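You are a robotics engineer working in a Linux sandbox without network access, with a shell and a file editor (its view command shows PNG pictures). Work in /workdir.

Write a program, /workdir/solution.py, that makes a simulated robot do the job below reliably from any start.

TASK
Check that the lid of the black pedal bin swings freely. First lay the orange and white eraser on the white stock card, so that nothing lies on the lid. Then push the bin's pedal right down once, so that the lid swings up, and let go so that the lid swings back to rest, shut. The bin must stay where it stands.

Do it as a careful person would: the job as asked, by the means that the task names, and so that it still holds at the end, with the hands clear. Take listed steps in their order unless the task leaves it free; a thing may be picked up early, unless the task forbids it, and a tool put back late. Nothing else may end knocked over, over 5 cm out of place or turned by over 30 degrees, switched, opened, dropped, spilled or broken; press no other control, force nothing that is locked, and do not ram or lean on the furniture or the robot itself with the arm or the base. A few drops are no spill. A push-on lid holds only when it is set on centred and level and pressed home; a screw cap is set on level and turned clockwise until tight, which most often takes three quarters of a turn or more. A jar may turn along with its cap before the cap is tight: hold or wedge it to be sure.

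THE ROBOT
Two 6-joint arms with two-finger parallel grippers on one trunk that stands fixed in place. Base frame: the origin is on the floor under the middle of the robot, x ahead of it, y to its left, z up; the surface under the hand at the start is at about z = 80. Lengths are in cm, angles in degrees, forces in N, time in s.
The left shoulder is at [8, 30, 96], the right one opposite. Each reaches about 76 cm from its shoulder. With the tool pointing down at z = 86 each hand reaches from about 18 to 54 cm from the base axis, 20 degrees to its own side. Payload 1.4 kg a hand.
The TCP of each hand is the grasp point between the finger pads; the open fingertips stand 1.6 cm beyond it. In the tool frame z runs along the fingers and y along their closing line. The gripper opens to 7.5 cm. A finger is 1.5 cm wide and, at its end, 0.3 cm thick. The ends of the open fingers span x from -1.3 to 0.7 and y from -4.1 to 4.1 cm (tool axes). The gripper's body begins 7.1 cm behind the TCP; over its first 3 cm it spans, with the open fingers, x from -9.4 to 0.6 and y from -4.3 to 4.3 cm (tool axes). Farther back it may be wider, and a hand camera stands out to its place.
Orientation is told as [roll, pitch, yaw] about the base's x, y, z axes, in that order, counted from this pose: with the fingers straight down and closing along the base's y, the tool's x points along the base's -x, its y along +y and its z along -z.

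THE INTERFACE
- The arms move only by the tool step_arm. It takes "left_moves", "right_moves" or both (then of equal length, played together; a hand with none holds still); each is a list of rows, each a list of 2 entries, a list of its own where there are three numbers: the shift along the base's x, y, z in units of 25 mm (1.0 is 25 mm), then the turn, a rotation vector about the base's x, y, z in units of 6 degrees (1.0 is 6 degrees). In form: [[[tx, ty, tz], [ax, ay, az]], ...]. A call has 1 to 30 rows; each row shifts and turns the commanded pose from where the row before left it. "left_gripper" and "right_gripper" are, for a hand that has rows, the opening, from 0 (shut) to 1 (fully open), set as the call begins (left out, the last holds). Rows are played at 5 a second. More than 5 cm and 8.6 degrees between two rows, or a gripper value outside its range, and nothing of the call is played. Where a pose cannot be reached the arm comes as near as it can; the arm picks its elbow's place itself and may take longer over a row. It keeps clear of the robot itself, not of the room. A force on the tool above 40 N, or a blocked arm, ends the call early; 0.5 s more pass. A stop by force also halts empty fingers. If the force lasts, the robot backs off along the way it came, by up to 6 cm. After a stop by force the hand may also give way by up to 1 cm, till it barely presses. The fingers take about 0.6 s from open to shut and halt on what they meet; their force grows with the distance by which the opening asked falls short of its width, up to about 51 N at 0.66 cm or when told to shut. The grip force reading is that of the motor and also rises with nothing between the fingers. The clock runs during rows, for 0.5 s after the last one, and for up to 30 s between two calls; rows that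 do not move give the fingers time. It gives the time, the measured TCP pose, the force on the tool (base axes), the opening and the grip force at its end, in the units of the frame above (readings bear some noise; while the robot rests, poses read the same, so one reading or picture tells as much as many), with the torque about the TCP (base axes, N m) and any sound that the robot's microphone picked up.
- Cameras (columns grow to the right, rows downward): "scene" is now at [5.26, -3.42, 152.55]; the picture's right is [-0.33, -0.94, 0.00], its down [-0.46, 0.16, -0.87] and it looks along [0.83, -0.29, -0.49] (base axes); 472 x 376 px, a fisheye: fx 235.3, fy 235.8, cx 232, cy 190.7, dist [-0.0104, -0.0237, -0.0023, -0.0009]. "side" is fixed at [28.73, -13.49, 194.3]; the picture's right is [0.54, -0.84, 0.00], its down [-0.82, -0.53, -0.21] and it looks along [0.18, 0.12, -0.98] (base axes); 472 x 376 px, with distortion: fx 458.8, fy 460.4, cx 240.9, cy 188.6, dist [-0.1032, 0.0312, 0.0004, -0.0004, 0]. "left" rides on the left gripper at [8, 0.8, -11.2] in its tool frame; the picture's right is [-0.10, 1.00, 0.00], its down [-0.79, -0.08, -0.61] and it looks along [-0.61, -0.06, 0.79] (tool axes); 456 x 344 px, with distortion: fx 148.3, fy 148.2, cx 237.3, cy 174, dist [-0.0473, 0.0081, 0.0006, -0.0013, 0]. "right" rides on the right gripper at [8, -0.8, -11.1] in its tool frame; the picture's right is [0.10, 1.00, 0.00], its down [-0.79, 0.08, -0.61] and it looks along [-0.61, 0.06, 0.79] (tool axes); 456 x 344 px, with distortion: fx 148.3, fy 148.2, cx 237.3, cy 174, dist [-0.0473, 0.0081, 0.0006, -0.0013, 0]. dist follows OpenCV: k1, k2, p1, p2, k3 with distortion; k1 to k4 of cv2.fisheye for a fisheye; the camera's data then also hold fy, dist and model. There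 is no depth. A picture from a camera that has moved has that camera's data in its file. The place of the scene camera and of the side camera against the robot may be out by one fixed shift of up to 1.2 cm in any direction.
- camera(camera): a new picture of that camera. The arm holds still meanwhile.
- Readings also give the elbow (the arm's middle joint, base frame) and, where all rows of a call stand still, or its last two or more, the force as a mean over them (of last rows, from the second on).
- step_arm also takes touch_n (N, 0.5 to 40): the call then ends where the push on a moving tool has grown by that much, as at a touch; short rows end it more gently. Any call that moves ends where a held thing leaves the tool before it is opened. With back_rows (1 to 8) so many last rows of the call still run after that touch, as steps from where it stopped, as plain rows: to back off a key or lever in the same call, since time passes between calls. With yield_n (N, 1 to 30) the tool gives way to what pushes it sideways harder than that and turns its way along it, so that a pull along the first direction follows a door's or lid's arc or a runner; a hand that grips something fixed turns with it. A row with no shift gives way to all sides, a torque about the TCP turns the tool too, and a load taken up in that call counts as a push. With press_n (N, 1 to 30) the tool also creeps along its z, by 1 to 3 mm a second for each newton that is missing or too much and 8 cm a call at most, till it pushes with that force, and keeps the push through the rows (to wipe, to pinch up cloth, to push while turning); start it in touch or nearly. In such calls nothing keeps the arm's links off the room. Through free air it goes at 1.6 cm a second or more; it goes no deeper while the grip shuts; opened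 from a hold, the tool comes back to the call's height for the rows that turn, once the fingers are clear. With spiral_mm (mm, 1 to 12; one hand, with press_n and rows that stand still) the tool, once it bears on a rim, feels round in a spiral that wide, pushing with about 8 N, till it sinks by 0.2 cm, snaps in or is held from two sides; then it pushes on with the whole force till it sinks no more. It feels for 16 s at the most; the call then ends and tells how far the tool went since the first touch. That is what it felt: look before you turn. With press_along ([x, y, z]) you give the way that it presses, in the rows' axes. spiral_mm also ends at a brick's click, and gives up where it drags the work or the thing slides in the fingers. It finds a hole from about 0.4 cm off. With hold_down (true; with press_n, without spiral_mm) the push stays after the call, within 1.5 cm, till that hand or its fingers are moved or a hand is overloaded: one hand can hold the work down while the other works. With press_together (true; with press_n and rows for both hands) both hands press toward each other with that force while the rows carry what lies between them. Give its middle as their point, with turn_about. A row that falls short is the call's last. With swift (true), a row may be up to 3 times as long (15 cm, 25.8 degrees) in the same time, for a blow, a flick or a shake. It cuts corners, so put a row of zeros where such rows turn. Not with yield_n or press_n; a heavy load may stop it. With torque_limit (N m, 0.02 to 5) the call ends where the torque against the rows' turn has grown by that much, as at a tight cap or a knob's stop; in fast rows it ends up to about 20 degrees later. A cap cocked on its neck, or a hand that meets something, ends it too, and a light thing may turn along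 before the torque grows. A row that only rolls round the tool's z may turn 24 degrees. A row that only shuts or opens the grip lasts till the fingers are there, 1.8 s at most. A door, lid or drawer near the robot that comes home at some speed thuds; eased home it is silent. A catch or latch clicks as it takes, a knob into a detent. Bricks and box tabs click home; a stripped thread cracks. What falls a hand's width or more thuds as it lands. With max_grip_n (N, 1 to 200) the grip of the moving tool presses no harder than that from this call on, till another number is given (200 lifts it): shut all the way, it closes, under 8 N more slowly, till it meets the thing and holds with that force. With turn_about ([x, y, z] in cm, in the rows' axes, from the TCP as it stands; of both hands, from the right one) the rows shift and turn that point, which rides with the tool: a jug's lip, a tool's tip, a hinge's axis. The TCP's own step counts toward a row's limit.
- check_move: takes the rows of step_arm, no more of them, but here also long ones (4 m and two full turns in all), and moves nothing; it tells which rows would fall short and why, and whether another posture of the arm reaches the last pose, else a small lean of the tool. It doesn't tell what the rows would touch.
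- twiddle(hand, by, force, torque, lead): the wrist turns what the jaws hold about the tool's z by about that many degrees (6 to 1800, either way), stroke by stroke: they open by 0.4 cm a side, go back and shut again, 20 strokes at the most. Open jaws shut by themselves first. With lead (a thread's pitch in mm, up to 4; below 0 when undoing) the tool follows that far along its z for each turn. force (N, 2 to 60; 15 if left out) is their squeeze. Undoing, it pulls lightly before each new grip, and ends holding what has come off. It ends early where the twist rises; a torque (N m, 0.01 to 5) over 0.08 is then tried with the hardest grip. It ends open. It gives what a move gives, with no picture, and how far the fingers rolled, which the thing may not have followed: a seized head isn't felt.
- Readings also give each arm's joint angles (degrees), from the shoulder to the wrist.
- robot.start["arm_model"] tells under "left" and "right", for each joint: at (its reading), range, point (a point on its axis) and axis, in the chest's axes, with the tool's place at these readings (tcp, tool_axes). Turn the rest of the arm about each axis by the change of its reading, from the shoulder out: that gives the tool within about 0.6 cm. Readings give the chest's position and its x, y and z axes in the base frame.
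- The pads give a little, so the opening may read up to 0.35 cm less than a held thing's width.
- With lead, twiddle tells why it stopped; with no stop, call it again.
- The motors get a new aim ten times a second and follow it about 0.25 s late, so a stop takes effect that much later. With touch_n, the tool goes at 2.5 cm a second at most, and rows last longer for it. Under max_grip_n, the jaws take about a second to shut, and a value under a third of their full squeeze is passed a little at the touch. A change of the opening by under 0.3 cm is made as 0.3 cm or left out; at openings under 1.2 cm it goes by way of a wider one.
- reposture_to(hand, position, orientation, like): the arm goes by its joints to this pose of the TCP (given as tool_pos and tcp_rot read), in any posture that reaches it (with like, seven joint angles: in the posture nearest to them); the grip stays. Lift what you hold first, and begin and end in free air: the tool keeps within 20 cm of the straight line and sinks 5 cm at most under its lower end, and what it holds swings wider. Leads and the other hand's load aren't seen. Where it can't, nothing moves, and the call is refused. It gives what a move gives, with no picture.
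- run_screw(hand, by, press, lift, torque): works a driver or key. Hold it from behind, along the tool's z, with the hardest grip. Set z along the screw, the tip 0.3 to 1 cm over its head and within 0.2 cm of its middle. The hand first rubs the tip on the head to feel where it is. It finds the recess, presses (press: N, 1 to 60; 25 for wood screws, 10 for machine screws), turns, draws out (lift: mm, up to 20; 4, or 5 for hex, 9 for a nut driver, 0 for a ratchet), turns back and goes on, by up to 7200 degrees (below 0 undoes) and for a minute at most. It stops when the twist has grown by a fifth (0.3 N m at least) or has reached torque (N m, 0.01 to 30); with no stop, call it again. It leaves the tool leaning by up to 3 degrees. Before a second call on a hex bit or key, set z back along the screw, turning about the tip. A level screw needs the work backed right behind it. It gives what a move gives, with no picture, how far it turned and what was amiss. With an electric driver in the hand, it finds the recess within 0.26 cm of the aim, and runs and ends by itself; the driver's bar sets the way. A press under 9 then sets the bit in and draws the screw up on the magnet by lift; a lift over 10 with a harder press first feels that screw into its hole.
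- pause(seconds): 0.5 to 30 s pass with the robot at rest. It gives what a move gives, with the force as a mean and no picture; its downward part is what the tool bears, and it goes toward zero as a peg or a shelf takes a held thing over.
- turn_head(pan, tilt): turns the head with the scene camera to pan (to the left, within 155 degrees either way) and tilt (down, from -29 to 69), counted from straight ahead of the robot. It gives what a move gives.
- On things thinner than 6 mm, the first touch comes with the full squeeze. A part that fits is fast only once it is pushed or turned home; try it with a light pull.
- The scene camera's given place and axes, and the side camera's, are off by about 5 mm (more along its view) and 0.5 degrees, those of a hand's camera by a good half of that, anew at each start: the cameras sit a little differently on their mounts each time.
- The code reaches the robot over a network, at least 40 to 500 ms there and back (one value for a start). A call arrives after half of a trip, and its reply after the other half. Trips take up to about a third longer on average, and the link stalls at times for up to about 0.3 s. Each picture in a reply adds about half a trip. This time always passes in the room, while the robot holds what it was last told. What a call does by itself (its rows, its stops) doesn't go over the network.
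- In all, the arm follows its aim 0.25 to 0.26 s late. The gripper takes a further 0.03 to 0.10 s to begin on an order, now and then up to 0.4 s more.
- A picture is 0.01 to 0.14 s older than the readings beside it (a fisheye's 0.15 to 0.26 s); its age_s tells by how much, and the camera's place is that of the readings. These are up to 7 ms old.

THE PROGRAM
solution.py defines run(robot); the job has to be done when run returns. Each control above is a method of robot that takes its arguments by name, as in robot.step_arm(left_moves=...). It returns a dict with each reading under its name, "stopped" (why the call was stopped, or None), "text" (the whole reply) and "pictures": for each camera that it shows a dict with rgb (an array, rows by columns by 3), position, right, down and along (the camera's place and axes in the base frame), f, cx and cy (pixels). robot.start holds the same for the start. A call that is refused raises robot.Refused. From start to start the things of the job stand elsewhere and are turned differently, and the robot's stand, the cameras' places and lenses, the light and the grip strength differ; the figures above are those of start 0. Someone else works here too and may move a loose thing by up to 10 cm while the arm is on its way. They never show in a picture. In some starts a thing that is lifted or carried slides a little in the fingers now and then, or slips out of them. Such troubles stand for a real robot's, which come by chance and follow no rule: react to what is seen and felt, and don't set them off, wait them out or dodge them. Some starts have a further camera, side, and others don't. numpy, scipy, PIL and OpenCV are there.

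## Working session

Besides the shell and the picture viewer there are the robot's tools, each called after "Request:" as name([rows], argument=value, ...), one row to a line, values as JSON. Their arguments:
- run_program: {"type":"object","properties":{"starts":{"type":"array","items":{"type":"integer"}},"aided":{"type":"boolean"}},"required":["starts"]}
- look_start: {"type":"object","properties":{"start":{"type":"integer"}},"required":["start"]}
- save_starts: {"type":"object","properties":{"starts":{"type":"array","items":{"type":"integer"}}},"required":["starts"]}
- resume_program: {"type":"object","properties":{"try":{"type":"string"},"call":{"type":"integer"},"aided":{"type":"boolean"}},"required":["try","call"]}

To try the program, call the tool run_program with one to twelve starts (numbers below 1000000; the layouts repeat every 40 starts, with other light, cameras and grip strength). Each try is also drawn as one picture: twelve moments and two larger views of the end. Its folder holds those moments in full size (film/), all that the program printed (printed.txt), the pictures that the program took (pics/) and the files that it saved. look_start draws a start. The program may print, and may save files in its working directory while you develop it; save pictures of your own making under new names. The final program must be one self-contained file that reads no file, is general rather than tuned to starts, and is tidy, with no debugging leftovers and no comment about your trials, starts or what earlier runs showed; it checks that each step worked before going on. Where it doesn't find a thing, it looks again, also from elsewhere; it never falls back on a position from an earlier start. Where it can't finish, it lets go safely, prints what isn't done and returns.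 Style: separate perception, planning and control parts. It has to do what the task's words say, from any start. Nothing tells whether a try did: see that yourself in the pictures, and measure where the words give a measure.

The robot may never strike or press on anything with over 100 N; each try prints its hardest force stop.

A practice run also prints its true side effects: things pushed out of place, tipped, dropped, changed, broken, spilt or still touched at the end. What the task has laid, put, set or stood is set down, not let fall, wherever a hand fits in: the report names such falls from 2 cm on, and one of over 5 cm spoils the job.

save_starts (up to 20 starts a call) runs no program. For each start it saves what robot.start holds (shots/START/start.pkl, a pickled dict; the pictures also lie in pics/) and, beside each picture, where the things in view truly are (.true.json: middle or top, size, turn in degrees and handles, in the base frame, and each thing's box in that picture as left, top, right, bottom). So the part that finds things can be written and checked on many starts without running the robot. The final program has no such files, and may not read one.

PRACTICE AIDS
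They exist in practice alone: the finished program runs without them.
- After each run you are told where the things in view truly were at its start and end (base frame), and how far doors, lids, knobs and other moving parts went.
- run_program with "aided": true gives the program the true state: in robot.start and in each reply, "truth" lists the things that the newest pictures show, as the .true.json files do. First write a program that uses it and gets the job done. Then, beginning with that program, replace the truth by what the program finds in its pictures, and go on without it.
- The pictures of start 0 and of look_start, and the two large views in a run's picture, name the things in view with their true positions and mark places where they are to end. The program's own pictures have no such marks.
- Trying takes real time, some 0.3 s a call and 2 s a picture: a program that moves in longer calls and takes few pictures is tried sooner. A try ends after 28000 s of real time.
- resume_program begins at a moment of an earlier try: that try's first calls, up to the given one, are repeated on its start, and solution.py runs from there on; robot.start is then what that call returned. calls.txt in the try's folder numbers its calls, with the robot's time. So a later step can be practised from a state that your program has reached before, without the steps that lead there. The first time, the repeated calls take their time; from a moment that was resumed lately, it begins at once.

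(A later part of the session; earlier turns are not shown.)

```bash
cd /workdir; cat src/b_2things.py src/b_3eyes.py
```

```text
def turned(profile):
    return np.array([radius * level(angle) + z * UP for radius, z in profile for angle in range(0, 360, 9)])


def eraser_part(start, end):
    half = ERASER_SIZE / 2
    return box_corners([start, -half[1], -half[2]], [end, half[1], half[2]])


TAB = Solid(box_corners(*LID_TAB), "dark", 12)
LID = [Solid(turned(LID_PROFILE), "dark", 80), TAB]
PEDAL_PLATE = Solid(box_corners(*PEDAL), "dark", 30)
BIN = [Solid(turned([*LID_PROFILE, (BIN_RADIUS, RIM_BOTTOM)]), "dark", 140), TAB, PEDAL_PLATE,
       Solid(turned(BODY_PROFILE), "dark", 160), Solid(turned(FOOT_PROFILE), "dark", 60)]
CARD = [Solid(box_corners([*-CARD_SIZE / 2, -0.05], [*CARD_SIZE / 2, 0.05]), "white", 48)]
SLEEVE_START = ERASER_SIZE[0] / 2 - SLEEVE_LENGTH
SLEEVE_MIDDLE = np.array([SLEEVE_START + SLEEVE_LENGTH / 2, 0.0, 0.2])
ERASER = [Solid(eraser_part(SLEEVE_START, ERASER_SIZE[0] / 2), "orange", 32, lambda n: np.abs(n[:, 0]) > 0.5),
          Solid(eraser_part(-ERASER_SIZE[0] / 2, SLEEVE_START), "white", 20, lambda n: n[:, 0] > 0.5)]
WORK_AREA = np.array([(24.0, -48.0), (78.0, 48.0)])


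def in_work_area(points):
    return ((points[..., :2] > WORK_AREA[0]) & (points[..., :2] < WORK_AREA[1])).all(axis=-1)


def best_of(view, solids, poses, needed):
    score, pose = max(((support(view, solids, pose), pose) for pose in poses), key=lambda s: s[0], default=(0, None))
    return pose if score > needed else None


def find_bin(view):
    """The bin anywhere on the table, in a picture from above; its height takes up the camera's error."""
    shifts, places, scores = grid(np.arange(-6, 6, 1.5), np.arange(-6, 6, 1.5), [0]), [], []
    for middle in grid(np.arange(44, 70, 12), np.arange(-36, 37, 12), [TABLE_Z]):
        bin_ = upright(middle, 180)
        scores.append(Outline.of(BIN, bin_, view).contrast(view, bin_, 4.0, shifts))
        places.append(middle + shifts)
    places, fits = np.vstack(places), []
    for index in peaks(np.concatenate(scores), places, 3, 4.0):
        bin_ = fit(view, BIN, upright(places[index], 180), (2, 2, 1.2, 0.01, 0.01, 0.01))
        turns = [upright(bin_.p, yaw) for yaw in sorted(range(120, 241, 10), key=lambda yaw: abs(yaw - 180))]
        bin_ = max(turns, key=lambda pose: support(view, BIN, pose) - 0.0004 * abs(wrap(pose.yaw - 180)))
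        fits.append(fit(view, BIN, bin_, (1, 1, 1, 0.01, 0.01, 2)))
    return best_of(view, BIN, fits, 0.4)


def refine_bin(view, bin_, anchor, spread):
    """The bin as a hand's camera sees it, up to about spread off at the anchor; None if it isn't borne out."""
    shifts = grid(*[np.linspace(-spread, spread, 9)] * 3)
    scores = Outline.of(BIN, bin_, view).contrast(view, bin_, 1.5 + 0.2 * spread * view.scale_at(anchor), shifts)
    scores *= 1 - 0.1 * (np.linalg.norm(shifts, axis=1) / spread) ** 2
    slack = [0.35 * spread] * 3 + [0.8 * spread] * 3
    fits = [fit(view, BIN, bin_.shifted(shifts[index]), slack, anchor + shifts[index])
            for index in peaks(scores, shifts, 4, 0.45 * spread)]
    return best_of(view, BIN, fits, 0.3)


def find_card(view, bin_, around, spread, slack):
    """The card on the table, within spread of a point; slack is how far off the table's height and slope may be."""
    steps = np.arange(-spread, spread + 0.1, 1.3)
    places = grid(steps, steps, [0]) + [*around[:2], TABLE_Z]
    places = places[in_work_area(places) & view.shows(view.project(places))
                    & ~BIN[3].hides(bin_.to_local(view.pose.p), bin_.to_local(places))]
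    if not len(places):
        return None
    turns = [upright(around * [1, 1, 0] + TABLE_Z * UP, yaw) for yaw in range(0, 180, 12)]
    width = 1.0 + 0.6 * view.scale_at(around)
    scores = np.array([Outline.of(CARD, card, view).contrast(view, card, width, places - card.p) for card in turns])
    fits = [fit(view, CARD, Pose(places[index], turns[scores[:, index].argmax()].R), (1.5, 1.5, *slack, slack[1], 8))
            for index in peaks(scores.max(axis=0), places, 5, 2.5)]
    return best_of(view, CARD, fits, 0.4)


def orange_spots(view):
    """The middle and the area of each orange patch."""
    labels, _ = ndimage.label((view.orange > 25) & (view.purity > 0.55) & (view.open > 0))
    for label, area in enumerate(np.bincount(labels.ravel())[1:], 1):
        if area >= 6:
            yield np.array(ndimage.center_of_mass(view.orange, labels, label))[::-1], area


def find_eraser(view, bin_, slack, expected=None):
    """The eraser on the lid or on the table. Where the picture leaves its ends in doubt, expected decides."""
    def on_lid(point, yaw):
        return eraser_on_lid(bin_, point, yaw)

    def merit(eraser):
        likeness = np.cos(np.radians(eraser.yaw - expected.yaw)) if expected else 0
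        return support(view, ERASER, eraser, bin_) + 0.05 * likeness

    fits = []
    for pixel, area in orange_spots(view):
        point, seat = view.at_height(pixel, lid_height(bin_, bin_.p) + 0.5), on_lid
        for _ in range(3):
            point = view.at_height(pixel, lid_height(bin_, point) + 0.8)
        if np.linalg.norm((point - bin_.p)[:2]) > BIN_RADIUS or view.pose.p[2] < point[2] + 5:
            point, seat = view.at_height(pixel, TABLE_Z + 0.8), eraser_on_table
        if not in_work_area(point) or not 1.5 < area / view.scale_at(point) ** 2 < 40:
            continue
        turns = [seat(point - SLEEVE_MIDDLE[0] * level(yaw), yaw) for yaw in range(0, 360, 15)]
        scores = np.array([merit(eraser) for eraser in turns])
        for index in peaks(scores, np.array([eraser.R[:, 0] for eraser in turns]), 3, 0.7):
            eraser = fit(view, ERASER, turns[index], (0.8, 0.8, *slack, slack[1], 10), behind=bin_)
            fits.append(on_lid(eraser.p, eraser.yaw) if seat is on_lid else eraser)
    fits = [eraser for eraser in fits if sleeve_showing(view, eraser, bin_)[0] > 0.5]
    eraser = max(fits, key=merit, default=None)
    return eraser if eraser and merit(eraser) > 0.35 else None


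def sleeve_showing(view, eraser, bin_, blur=0):
    """How orange the picture is where the sleeve should show, and over how many pixels that is."""
    eye = eraser.to_local(view.pose.p)
    top = grid(np.linspace(-1.4, 1.4, 5), (-0.6, 0, 0.6), [0.4])
    side = grid(np.linspace(-1.4, 1.4, 5), [np.sign(eye[1]) * 1.1], (-0.35, 0.05))
    points = np.vstack([top, side]) + SLEEVE_MIDDLE
    sight = unit(eye - SLEEVE_MIDDLE)
    areas = SLEEVE_LENGTH * np.repeat([2.2 * max(sight[2], 0) / len(top), 1.2 * abs(sight[1]) / len(side)],
                                      [len(top), len(side)]) * view.scale_at(eraser.p) ** 2
    points = eraser.to_base(points)
    pixels = view.project(points)
    areas = areas * view.shows(pixels) * ~BIN[0].hides(bin_.to_local(view.pose.p), bin_.to_local(points))
    purity = ndimage.maximum_filter(view.purity, 2 * blur + 1)
    return float(view.sample(purity, pixels) @ areas / (areas.sum() + 1e-9)), float(areas.sum())


def lid_angle(view, bin_):
    """How far the lid stands open."""
    hinge, eye = bin_.to_base(HINGE), bin_.to_local(view.pose.p)

    def merit(angle):
        lid = bin_.carried(Pose(hinge, np.eye(3)), Pose(hinge, turn_by(-angle * bin_.R[:, 1])))
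        outline = Outline.of(LID, lid, view)
        free = ~BIN[3].hides(eye, bin_.to_local(lid.to_base(outline.points)), reach=1e3)
        outline = Outline(outline.points[free], outline.ways[free], outline.layers[free])
        return outline.contrast(view, lid, 2.0) * free.sum() / (free.sum() + 8)

    return max(range(0, 95, 3), key=merit)


def clutter(view, point):
    """From 0 up: how much the picture shows other than bare table round a point."""
    pixels = view.project(grid(np.arange(-5, 5.1), np.arange(-5, 5.1), [0]) + [*point[:2], TABLE_Z])
    shades, clear_steps = (view.sample(layer, pixels) for layer in view.layers["dark"])
    return float(2 * np.abs(shades - np.median(shades)).mean() / clear_steps.mean() + 1 - view.shows(pixels).mean())


class Eyes:
    """Takes pictures and finds the things in them.

    The head finds them on the table. A hand's camera then finds them as that arm reckons places,
    which takes out the centimetres by which the arm's readings are off.
    """
    HEAD_AIMS = ((-5, 45), (15, 52), (-25, 52), (0, 30))
    HEAD_SLACK, HAND_SLACK = (0.05, 0.05), (1.0, 2.5)

    def __init__(self, robot, hands):
        self.robot, self.hands = robot, hands
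        self.head_aim = None
        self.head_error = 0.0
        self.overview = None
        self.surveyed = None

    def view(self, camera):
        balls = joined([hand.balls() for hand in self.hands.values()])
        return View(self.robot.camera(camera=camera)["pictures"][camera], balls)

    def head_view(self, head_aim=None):
        head_aim = head_aim or self.head_aim
        if head_aim != self.head_aim:
            self.robot.turn_head(pan=head_aim[0], tilt=head_aim[1])
            self.robot.pause(seconds=0.5)
            self.head_aim = head_aim
        return self.view("scene").raised(self.head_error)

    def overviews(self):
        """Views of the whole table, each with the bin, and with the camera's height set right by the bin."""
        cameras = [self.HEAD_AIMS[0], *(["side"] if "side" in self.robot.start["pictures"] else []),
                   *self.HEAD_AIMS[1:]]
        for camera in cameras:
            view = self.view(camera) if camera == "side" else self.head_view(camera)
            bin_ = find_bin(view)
            if bin_:
                error = TABLE_Z - bin_.p[2]
                self.head_error += 0.0 if camera == "side" else error
                yield view.raised(error), bin_.shifted(error * UP)

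    def survey(self, expected=None):
        """Finds all three things, from other angles too where one is missing."""
        card = eraser = found_bin = None
        for view, bin_ in self.overviews():
            seen = find_eraser(view, bin_, self.HEAD_SLACK, expected)
            if seen:
                self.overview, found_bin, eraser = view, bin_, seen
            card = find_card(view, bin_, np.append(WORK_AREA.mean(axis=0), TABLE_Z), 48, self.HEAD_SLACK) or card
            if card and eraser:
                self.surveyed = Scene(found_bin, card, eraser)
                return self.surveyed
        raise Setback(f"the {'card' if eraser else 'eraser'} isn't to be seen")

    def look_at_eraser(self, hand, scene, spread):
        view = self.view(hand.side)
        if not is_on_lid(scene.eraser):
            eraser = find_eraser(view, scene.bin, self.HAND_SLACK, scene.eraser)
            if eraser is None and sleeve_showing(view, scene.eraser, scene.bin)[1] > 100 and spread > 2:
                raise Setback("the eraser isn't where it was")
            return replace(scene, eraser=eraser or scene.eraser)
        bin_ = refine_bin(view, scene.bin, scene.eraser.p, spread)
        if bin_ is None and spread > 2:
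            raise Setback("the hand's camera doesn't make out the lid")
        scene = scene.with_bin(bin_ or scene.bin)
        purity, area = sleeve_showing(view, scene.eraser, scene.bin, blur=4)
        if area < 60:
            self.check_eraser_from_the_head()
            return scene
        if purity < 0.4:
            raise Setback("the eraser isn't where it was")
        eraser = fit(view, ERASER, scene.eraser, (0.6, 0.6, 0.3, 1, 1, 4), behind=scene.bin)
        return replace(scene, eraser=eraser)

    def check_eraser_from_the_head(self):
        purity, area = sleeve_showing(self.head_view(), self.surveyed.eraser, self.surveyed.bin, blur=1)
        if area > 25 and purity < 0.4:
            raise Setback("the eraser isn't where it was")

    def look_at_card(self, hand, scene):
        card = (find_card(self.view(hand.side), scene.bin, scene.card.p, 13, self.HAND_SLACK)
                or find_card(self.head_view(), scene.bin, scene.card.p, 13, self.HEAD_SLACK))
        return replace(scene, card=card or scene.card)

    def look_at_pedal(self, hand, bin_, spread):
        return refine_bin(self.view(hand.side), bin_, pedal_spot(bin_), spread)

    def lid_angle(self):
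        return lid_angle(self.head_view(self.HEAD_AIMS[0]), self.surveyed.bin)

    def clutter_at(self, point):
        return clutter(self.overview, point)
```

```bash
cd /workdir; cat src/c_planning.py src/c_planning2.py
```

```text
# ======================================================================================
# Planning
# ======================================================================================

TOOL_DOWN = np.diag([-1.0, 1.0, -1.0])
FULL_GAP = 7.5
FINGERTIP = np.array([0.5, 0.0, 1.6])
SHUT_TIP = np.array([0.1, 0.0, 1.6])
PAD_BEHIND_TIP = 1.2
BEST_LEAN = 36
HOVER_HEIGHT, READY_HEIGHT = 7.0, 2.2
REST_OFFSET = np.array([26.0, 0.0, 100.0])
REACH_RESERVE = 0.8
JOINT_RESERVE = 4.0
TRAVEL_MARGINS = (5.0, 3.0, 1.0)
ARM_SPACING = 3.0

# The fingers' skew to the eraser's length, and how far their tips reach beyond its middle.
GRASP_STYLES = [*product(range(-36, 37, 9), (0.8, -0.2, -1.1)), (80, 1.0), (90, 1.0), (100, 1.0)]


def aim(heading, lean, roll=0.0):
    """Tool axes that lean from straight down toward a heading, then roll about the fingers."""
    return turn_by(heading * UP) @ turn_by([0, -lean, 0]) @ TOOL_DOWN @ turn_by(roll * UP)


def chain(start, end, count):
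    return np.linspace(np.asarray(start, float), np.asarray(end, float), count)


class ArmModel:
    """Closed-form kinematics of one arm, and its shape as a set of balls."""

    def __init__(self, start, side):
        model = start["arm_model"][side]
        joints = [i for i, (low, high) in enumerate(model["range"]) if high > low]
        points = np.array(model["point"])[joints] + start["chest position"]
        axes = np.array(model["axis"])[joints]
        tool = Pose(np.array(model["tcp"]) + start["chest position"], np.array(model["tool_axes"]).T)
        self.side = side
        self.limits = np.array(model["range"])[joints]
        self.base = np.array([*points[0, :2], points[1, 2]])
        self.shoulder_offset = np.linalg.norm(points[1] - self.base)
        self.upper, self.fore = np.linalg.norm(np.diff(points[1:4], axis=0), axis=1)
        bend = np.arccos(unit(points[2] - points[1]) @ unit(points[3] - points[2]))
        self.straight_elbow = model["at"][joints[2]] - np.degrees(bend)
        wrist = points[4] + axes[4] * ((points[5] - points[4]) @ axes[4])
        self.wrist_in_tool = tool.to_local(wrist)
        self.wrist_link = np.linalg.norm(wrist - points[3])
        self.camera_in_tool = tool.to_local(start["pictures"][side]["position"])
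        self.rest = Pose(self.base * [1, 1, 0] + REST_OFFSET, aim(0, 20))

    def posture(self, pose, reserve=1.0):
        """The arm's joints at a tool pose, or None where it doesn't reach it with a reserve."""
        wrist = pose.to_base(self.wrist_in_tool)
        out = unit((wrist - self.base) * [1, 1, 0])
        across = np.cross(UP, out)
        fingers = pose.R[:, 2]
        link = unit(fingers - across * (fingers @ across))
        swing_axis = np.cross(link, across)
        shoulder = self.base + self.shoulder_offset * out
        knuckle = wrist - self.wrist_link * link
        span = np.linalg.norm(knuckle - shoulder)
        spare = self.upper + self.fore - span
        if spare < reserve * REACH_RESERVE or span < 12.0:
            return None
        inner = np.arccos(min(1.0, (self.upper ** 2 + span ** 2 - self.fore ** 2) / (2 * self.upper * span)))
        first = np.arctan2((knuckle - shoulder) @ out, (knuckle - shoulder)[2]) - inner
        elbow = shoulder + self.upper * (np.sin(first) * out + np.cos(first) * UP)
        second = np.arctan2((knuckle - elbow) @ out, (knuckle - elbow)[2])
        bend = wrap(np.degrees(second - first)) + self.straight_elbow
        pitch = wrap(np.degrees(np.arctan2(link @ out, link[2]) - first) - bend)
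        swing = 90 + np.degrees(np.arcsin(fingers @ across))
        roll = np.degrees(np.arctan2(swing_axis @ pose.R[:, 1], -swing_axis @ pose.R[:, 0]))
        angles = np.array([heading_of(out), np.degrees(first), bend, pitch, swing, roll])
        room = np.minimum(angles - self.limits[:, 0], self.limits[:, 1] - angles).min()
        if room < reserve * JOINT_RESERVE:
            return None
        tube = np.radians(self.straight_elbow) + second
        tube_start = knuckle - 0.97 * self.fore * (np.sin(tube) * out + np.cos(tube) * UP)
        return Posture(pose, angles, spare, room, shoulder, elbow, tube_start, knuckle, wrist, swing_axis)

    def camera_balls(self, pose):
        x, y, z = self.camera_in_tool
        centres = np.vstack([[x + 0.7, y, z - 1.0], chain([0, y, z - 1.1], [x - 1, y, z - 1.1], 5)])
        return pose.to_base(centres), np.array([1.65] + [0.8] * 5)

    @staticmethod
    def gripper_balls(pose, gap):
        """The gripper without the ends of its fingers."""
        half = gap / 2
        fingers = [(x, s * (half + y), z, r) for s in (-1, 1) for x, y, z, r in (
            (-0.4, 0.8, -3.5, 1.0), (-0.7, 1.3, -6.0, 1.3), (-3.0, 0.8, -3.5, 1.0),
            (-4.4, 1.3, -6.0, 1.3), (-8.3, 1.3, -6.5, 1.2))]
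        plate = [(x, y, -8.0, 1.3) for x in (-0.6, -4.4, -8.2) for y in (-3.2, 0, 3.2)]
        motors = [(-4.4, 0, z, 3.3) for z in (-11, -14, -17)] + [(-8.0, 0, -10.5, 2.0)]
        balls = np.array(fingers + plate + motors)
        return pose.to_base(balls[:, :3]), balls[:, 3]

    @staticmethod
    def finger_balls(pose, gap):
        """The ends of the fingers."""
        balls = np.array([(x, s * (gap / 2 + y), z, r) for s in (-1, 1) for x, y, z, r in (
            (0.0, 0.3, 1.1, 0.6), (-0.2, 0.5, 0.0, 0.8), (-0.3, 0.7, -1.6, 1.0))])
        return pose.to_base(balls[:, :3]), balls[:, 3]

    @staticmethod
    def link_balls(posture):
        motor = [posture.wrist + along * posture.swing_axis for along in (4.5, 7.5)]
        centres = np.vstack([motor, [posture.knuckle], chain(posture.tube_start, posture.knuckle, 8),
                             chain(posture.shoulder, posture.elbow, 5)])
        return centres, np.array([3.8] * 2 + [4.3] + [3.7] * 8 + [4.5] * 5)

    def balls(self, posture, gap):
        return joined([self.camera_balls(posture.pose), self.gripper_balls(posture.pose, gap),
                       self.link_balls(posture)])


@dataclass(frozen=True)
class Posture:
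    pose: Pose
    angles: np.ndarray
    spare_reach: float
    spare_angle: float
    shoulder: np.ndarray
    elbow: np.ndarray
    tube_start: np.ndarray
    knuckle: np.ndarray
    wrist: np.ndarray
    swing_axis: np.ndarray


def distance_to_box(points, box):
    beyond = np.maximum(box[0] - points, points - box[1])
    return np.linalg.norm(np.maximum(beyond, 0), axis=1) + np.minimum(beyond.max(axis=1), 0)


def distance_to_bin(bin_, points, with_pedal=True):
    local = bin_.to_local(points)
    section = np.column_stack([np.hypot(local[:, 0], local[:, 1]), local[:, 2]])
    outline = np.vstack([LID_PROFILE, [(BIN_RADIUS, -5.0)]])
    edges = np.diff(outline, axis=0)
    offsets = section[:, None] - outline[:-1]
    part = np.clip((offsets * edges).sum(2) / (edges ** 2).sum(1), 0, 1)
    distance = np.linalg.norm(offsets - part[..., None] * edges, axis=2).min(1)
    inside = (section[:, 0] < BIN_RADIUS) & (section[:, 1] < np.interp(section[:, 0], *LID_PROFILE.T))
    distance = np.minimum(np.where(inside, -distance, distance), distance_to_box(local, LID_TAB))
    return np.minimum(distance, distance_to_box(local, PEDAL)) if with_pedal else distance


def clearance(bin_, balls, with_pedal=True):
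    centres, radii = balls
    return float((np.minimum(distance_to_bin(bin_, centres, with_pedal), centres[:, 2] - TABLE_Z) - radii).min())


@dataclass(frozen=True)
class Grasp:
    """How a hand takes the eraser: across its width or, where it must, from end to end."""
    side: str
    pose: Pose
    heading: float
    lean: float
    endwise: bool
    shift: float
    cost: float

    @property
    def width(self):
        return ERASER_SIZE[0 if self.endwise else 1]

    @property
    def depth(self):
        return ERASER_SIZE[1 if self.endwise else 0]


@dataclass(frozen=True)
class Placing:
    """How a hand sets the eraser down: it comes down along poses, the last with the eraser flat."""
    poses: list
    heading: float
    lean: float
    cost: float


def shortfall(value, wanted):
    return max(0.0, wanted - value)


def leans_over_the_table(swing):
    """Low down the wrist stays near the arm's own line, so that it keeps off what stands around."""
    return [lean for lean in range(0, 49, 6) if np.sin(np.radians(lean)) * np.radians(abs(swing)) < 0.3]


def straddle(skew, shift):
    """For fingers at a skew to the eraser: how far aside to centre them, and the room on each side."""
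    outline = np.vstack([chain([-1, s, 0], [1, s, 0], 13) for s in (-1, 1)]) * ERASER_SIZE / 2
    outline = outline @ turn_by(skew * UP)
    aside = outline[outline[:, 0] < shift + 1.0, 1]
    return (aside.max() + aside.min()) / 2, (FULL_GAP - np.ptp(aside)) / 2


class Planner:
    """Poses and routes for one arm, clear of the bin, the table and the other arm."""

    def __init__(self, arm, bin_, other_balls, gap=FULL_GAP):
        self.arm, self.bin, self.other_balls, self.gap = arm, bin_, other_balls, gap

    def room(self, pose):
        """The least distance from the arm to anything at this pose; -inf if it is out of reach."""
        posture = self.arm.posture(pose, reserve=0.3)
        if posture is None:
            return -np.inf
        centres, radii = balls = self.arm.balls(posture, self.gap)
        others, other_radii = self.other_balls
        apart = np.linalg.norm(centres[:, None] - others, axis=2) - radii[:, None] - other_radii
        return min(clearance(self.bin, balls), float(apart.min()) - ARM_SPACING)

    def strain(self, pose):
        """How tight a pose with the fingertips on a surface is; inf if it won't do."""
        posture = self.arm.posture(pose)
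        if posture is None:
            return np.inf
        room = min(clearance(self.bin, self.arm.camera_balls(pose)),
                   clearance(self.bin, self.arm.link_balls(posture)))
        if room < 0.2 or self.room(pose) < -0.3:
            return np.inf
        return (shortfall(room, 2.4) + shortfall(room, 1.2) + 0.35 * shortfall(posture.spare_reach, 3.5)
                + 0.05 * shortfall(posture.spare_angle, 15))

    def above(self, pose, heading, height):
        """A pose so much higher, and as far back as the arm needs; None if there is none."""
        if height < HOVER_HEIGHT:
            ways, needed = [level(heading)], min(0.3, self.room(pose))
        else:
            ways, needed = [level(heading), level(heading_of(pose.p - self.arm.base))], 4.0
        for back, way in product((0.0, 0.3, 0.6, 1.0, 1.4, 1.8), ways):
            higher = pose.shifted(height * (UP - back * way))
            posture = self.arm.posture(higher)
            if posture and posture.spare_reach > REACH_RESERVE + 0.1 * height and self.room(higher) > needed:
                return higher
        return None

    def is_approachable(self, pose, heading):
        return all(self.above(pose, heading, height) for height in (READY_HEIGHT, HOVER_HEIGHT))

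    def grasp(self, eraser, extra_cost):
        """The best grasp of the eraser, or None."""
        slope, radial = tilt_to(eraser.R[:, 2]), heading_of(eraser.p - self.arm.base)
        ground = eraser.to_base([0, 0, -ERASER_SIZE[2] / 2])
        options = []
        for (skew, shift), flip in product(GRASP_STYLES, (0, 180)):
            heading = wrap(eraser.yaw + skew + flip)
            swing = abs(wrap(heading - radial))
            if swing > (65 if is_on_lid(eraser) else 100):
                continue
            aside, room = straddle(skew, shift)
            tip = ground + slope @ (shift * level(heading) + aside * level(heading + 90))
            for lean in range(44, 90, 3) if is_on_lid(eraser) else leans_over_the_table(swing):
                axes = slope @ aim(heading, lean)
                pose = Pose(tip - axes @ FINGERTIP, axes)
                cost = (self.strain(pose) + 0.8 * shortfall(room, 2.0) + 0.3 * shortfall(shift, 0.8)
                        + 0.015 * abs(wrap(skew, 90)) + 0.015 * abs(lean - BEST_LEAN) + 0.004 * swing
                        + 0.03 * shortfall(75, lean))
                if np.isfinite(cost):
                    grasp = Grasp(self.arm.side, pose, heading, lean, abs(skew) > 60, shift, cost)
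                    options.append(replace(grasp, cost=cost + extra_cost(grasp)))
        options.sort(key=lambda option: option.cost)
        return next((g for g in options if self.is_approachable(g.pose, g.heading)), None)

    def placing(self, grasp, spots, extra_cost):
        """The best way to set the held eraser down on one of the spots, or None."""
        options = []
        ways = [(swing, lean) for swing in range(-60, 61, 10) for lean in leans_over_the_table(swing)]
        for spot, (swing, lean) in product(spots, ways):
            heading = heading_of(spot - self.arm.base) + swing
            axes = aim(heading, lean)
            flat = Pose(spot + grasp.shift * level(heading) - axes @ FINGERTIP, axes)
            cost = self.strain(flat) + 0.03 * abs(lean - grasp.lean) + 0.003 * abs(swing)
            if np.isfinite(cost):
                placing = Placing(self.lowering(grasp, flat, heading, grasp.lean - lean), heading, lean, cost)
                eraser = eraser_on_table(spot, heading + 90 * grasp.endwise)
                options.append(replace(placing, cost=cost + extra_cost(placing, eraser)))
        options.sort(key=lambda option: option.cost)
        return next((p for p in options if np.isfinite(p.cost) and self.is_approachable(p.poses[0], p.heading)), None)

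    @staticmethod
    def lowering(grasp, flat, heading, tilt):
        """A tilted eraser lands on its low end; the hand then goes round that end till it lies flat."""
        low_side = np.sign(tilt)
        lever = grasp.depth / 2 + low_side * (PAD_BEHIND_TIP - grasp.shift)
        return [flat.shifted(lever * (low_side * (1 - np.cos(angle)) * level(heading) + np.sin(angle) * UP))
                for angle in np.radians(np.linspace(abs(tilt), 0, 4))]

    def press(self):
        """The pose of shut fingers on the pedal that loads the wrist least, and its cost; or None."""
        spot = pedal_spot(self.bin)
        facing, options = self.bin.yaw + 180, []
        for swing, lean, roll in product(range(-30, 31, 10), range(10, 31, 5), (-105, -90, -75, 75, 90, 105)):
            axes = aim(facing + swing, lean, roll)
            pose = Pose(spot - axes @ SHUT_TIP, axes)
            postures = [self.arm.posture(pose.shifted(z * UP)) for z in (-PEDAL_TRAVEL, 0, READY_HEIGHT)]
            if not all(postures):
                continue
            room = min(clearance(self.bin, self.arm.balls(posture, 0), with_pedal=False) for posture in postures)
            lever = np.linalg.norm((spot - postures[0].knuckle)[:2])
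            if room > 1.0:
                options.append((lever + 4 * shortfall(room, 2.5), pose))
        return min(options, key=lambda option: option[0], default=None)

    def line_is_clear(self, start, end, margin):
        """Whether the straight move keeps the margin, but near its ends where they have less."""
        def room(pose):
            tips = self.arm.finger_balls(pose, self.gap)
            return min(self.room(pose), clearance(self.bin, tips))

        length = max(np.linalg.norm(end.p - start.p), 0.4 * np.linalg.norm(turn_between(start.R, end.R)))
        first, last = (max(room(pose), -2.0) - 0.4 for pose in (start, end))
        return all(room(start.toward(end, part)) > min(margin, first + 0.04 * margin * part * length,
                                                       last + 0.04 * margin * (1 - part) * length)
                   for part in np.linspace(0, 1, int(length / 2) + 3)[1:-1])

    def stations(self, margin):
        """Poses in free air that a route may pass through."""
        inward = -np.sign(self.arm.base[1])
        for turn, reach, (z, leans) in product((0, 15, 30, 42, 52, 62), (30, 40, 50), (
                (97, (25, 45)), (112, (45, 65)), (128, (65, 80)))):
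            point = self.arm.base * [1, 1, 0] + reach * level(inward * turn) + z * UP
            poses = (Pose(point, aim(inward * turn, lean)) for lean in leans)
            yield from islice((pose for pose in poses if self.room(pose) > margin + 0.5), 1)

    def route(self, start, goal, table_front):
        """A chain of straight moves to the goal with as wide a margin as can be had; or None."""
        return next(filter(None, (self.shortest_route(start, goal, table_front, margin)
                                  for margin in TRAVEL_MARGINS)), None)

    def shortest_route(self, start, goal, table_front, margin):
        """Stations in front of the table count as a long way round."""
        def effort(a, b):
            return np.linalg.norm(a.p - b.p) + 0.15 * np.linalg.norm(turn_between(a.R, b.R))

        nodes = [start, *self.stations(margin), goal]
        ahead = [effort(node, goal) for node in nodes]
        queue, settled = [(0.0, 0.0, [0])], set()
        while queue:
            _, cost, path = heapq.heappop(queue)
            here = path[-1]
            if here in settled or (here and not self.line_is_clear(nodes[path[-2]], nodes[here], margin)):
                continue
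            if here == len(nodes) - 1:
                return [nodes[i] for i in path[1:]]
            settled.add(here)
            for i in set(range(len(nodes))) - settled:
                total = cost + effort(nodes[here], nodes[i]) + 3 + 5 * shortfall(nodes[i].p[0], table_front)
                heapq.heappush(queue, (total + ahead[i], total, path + [i]))
        return None
```

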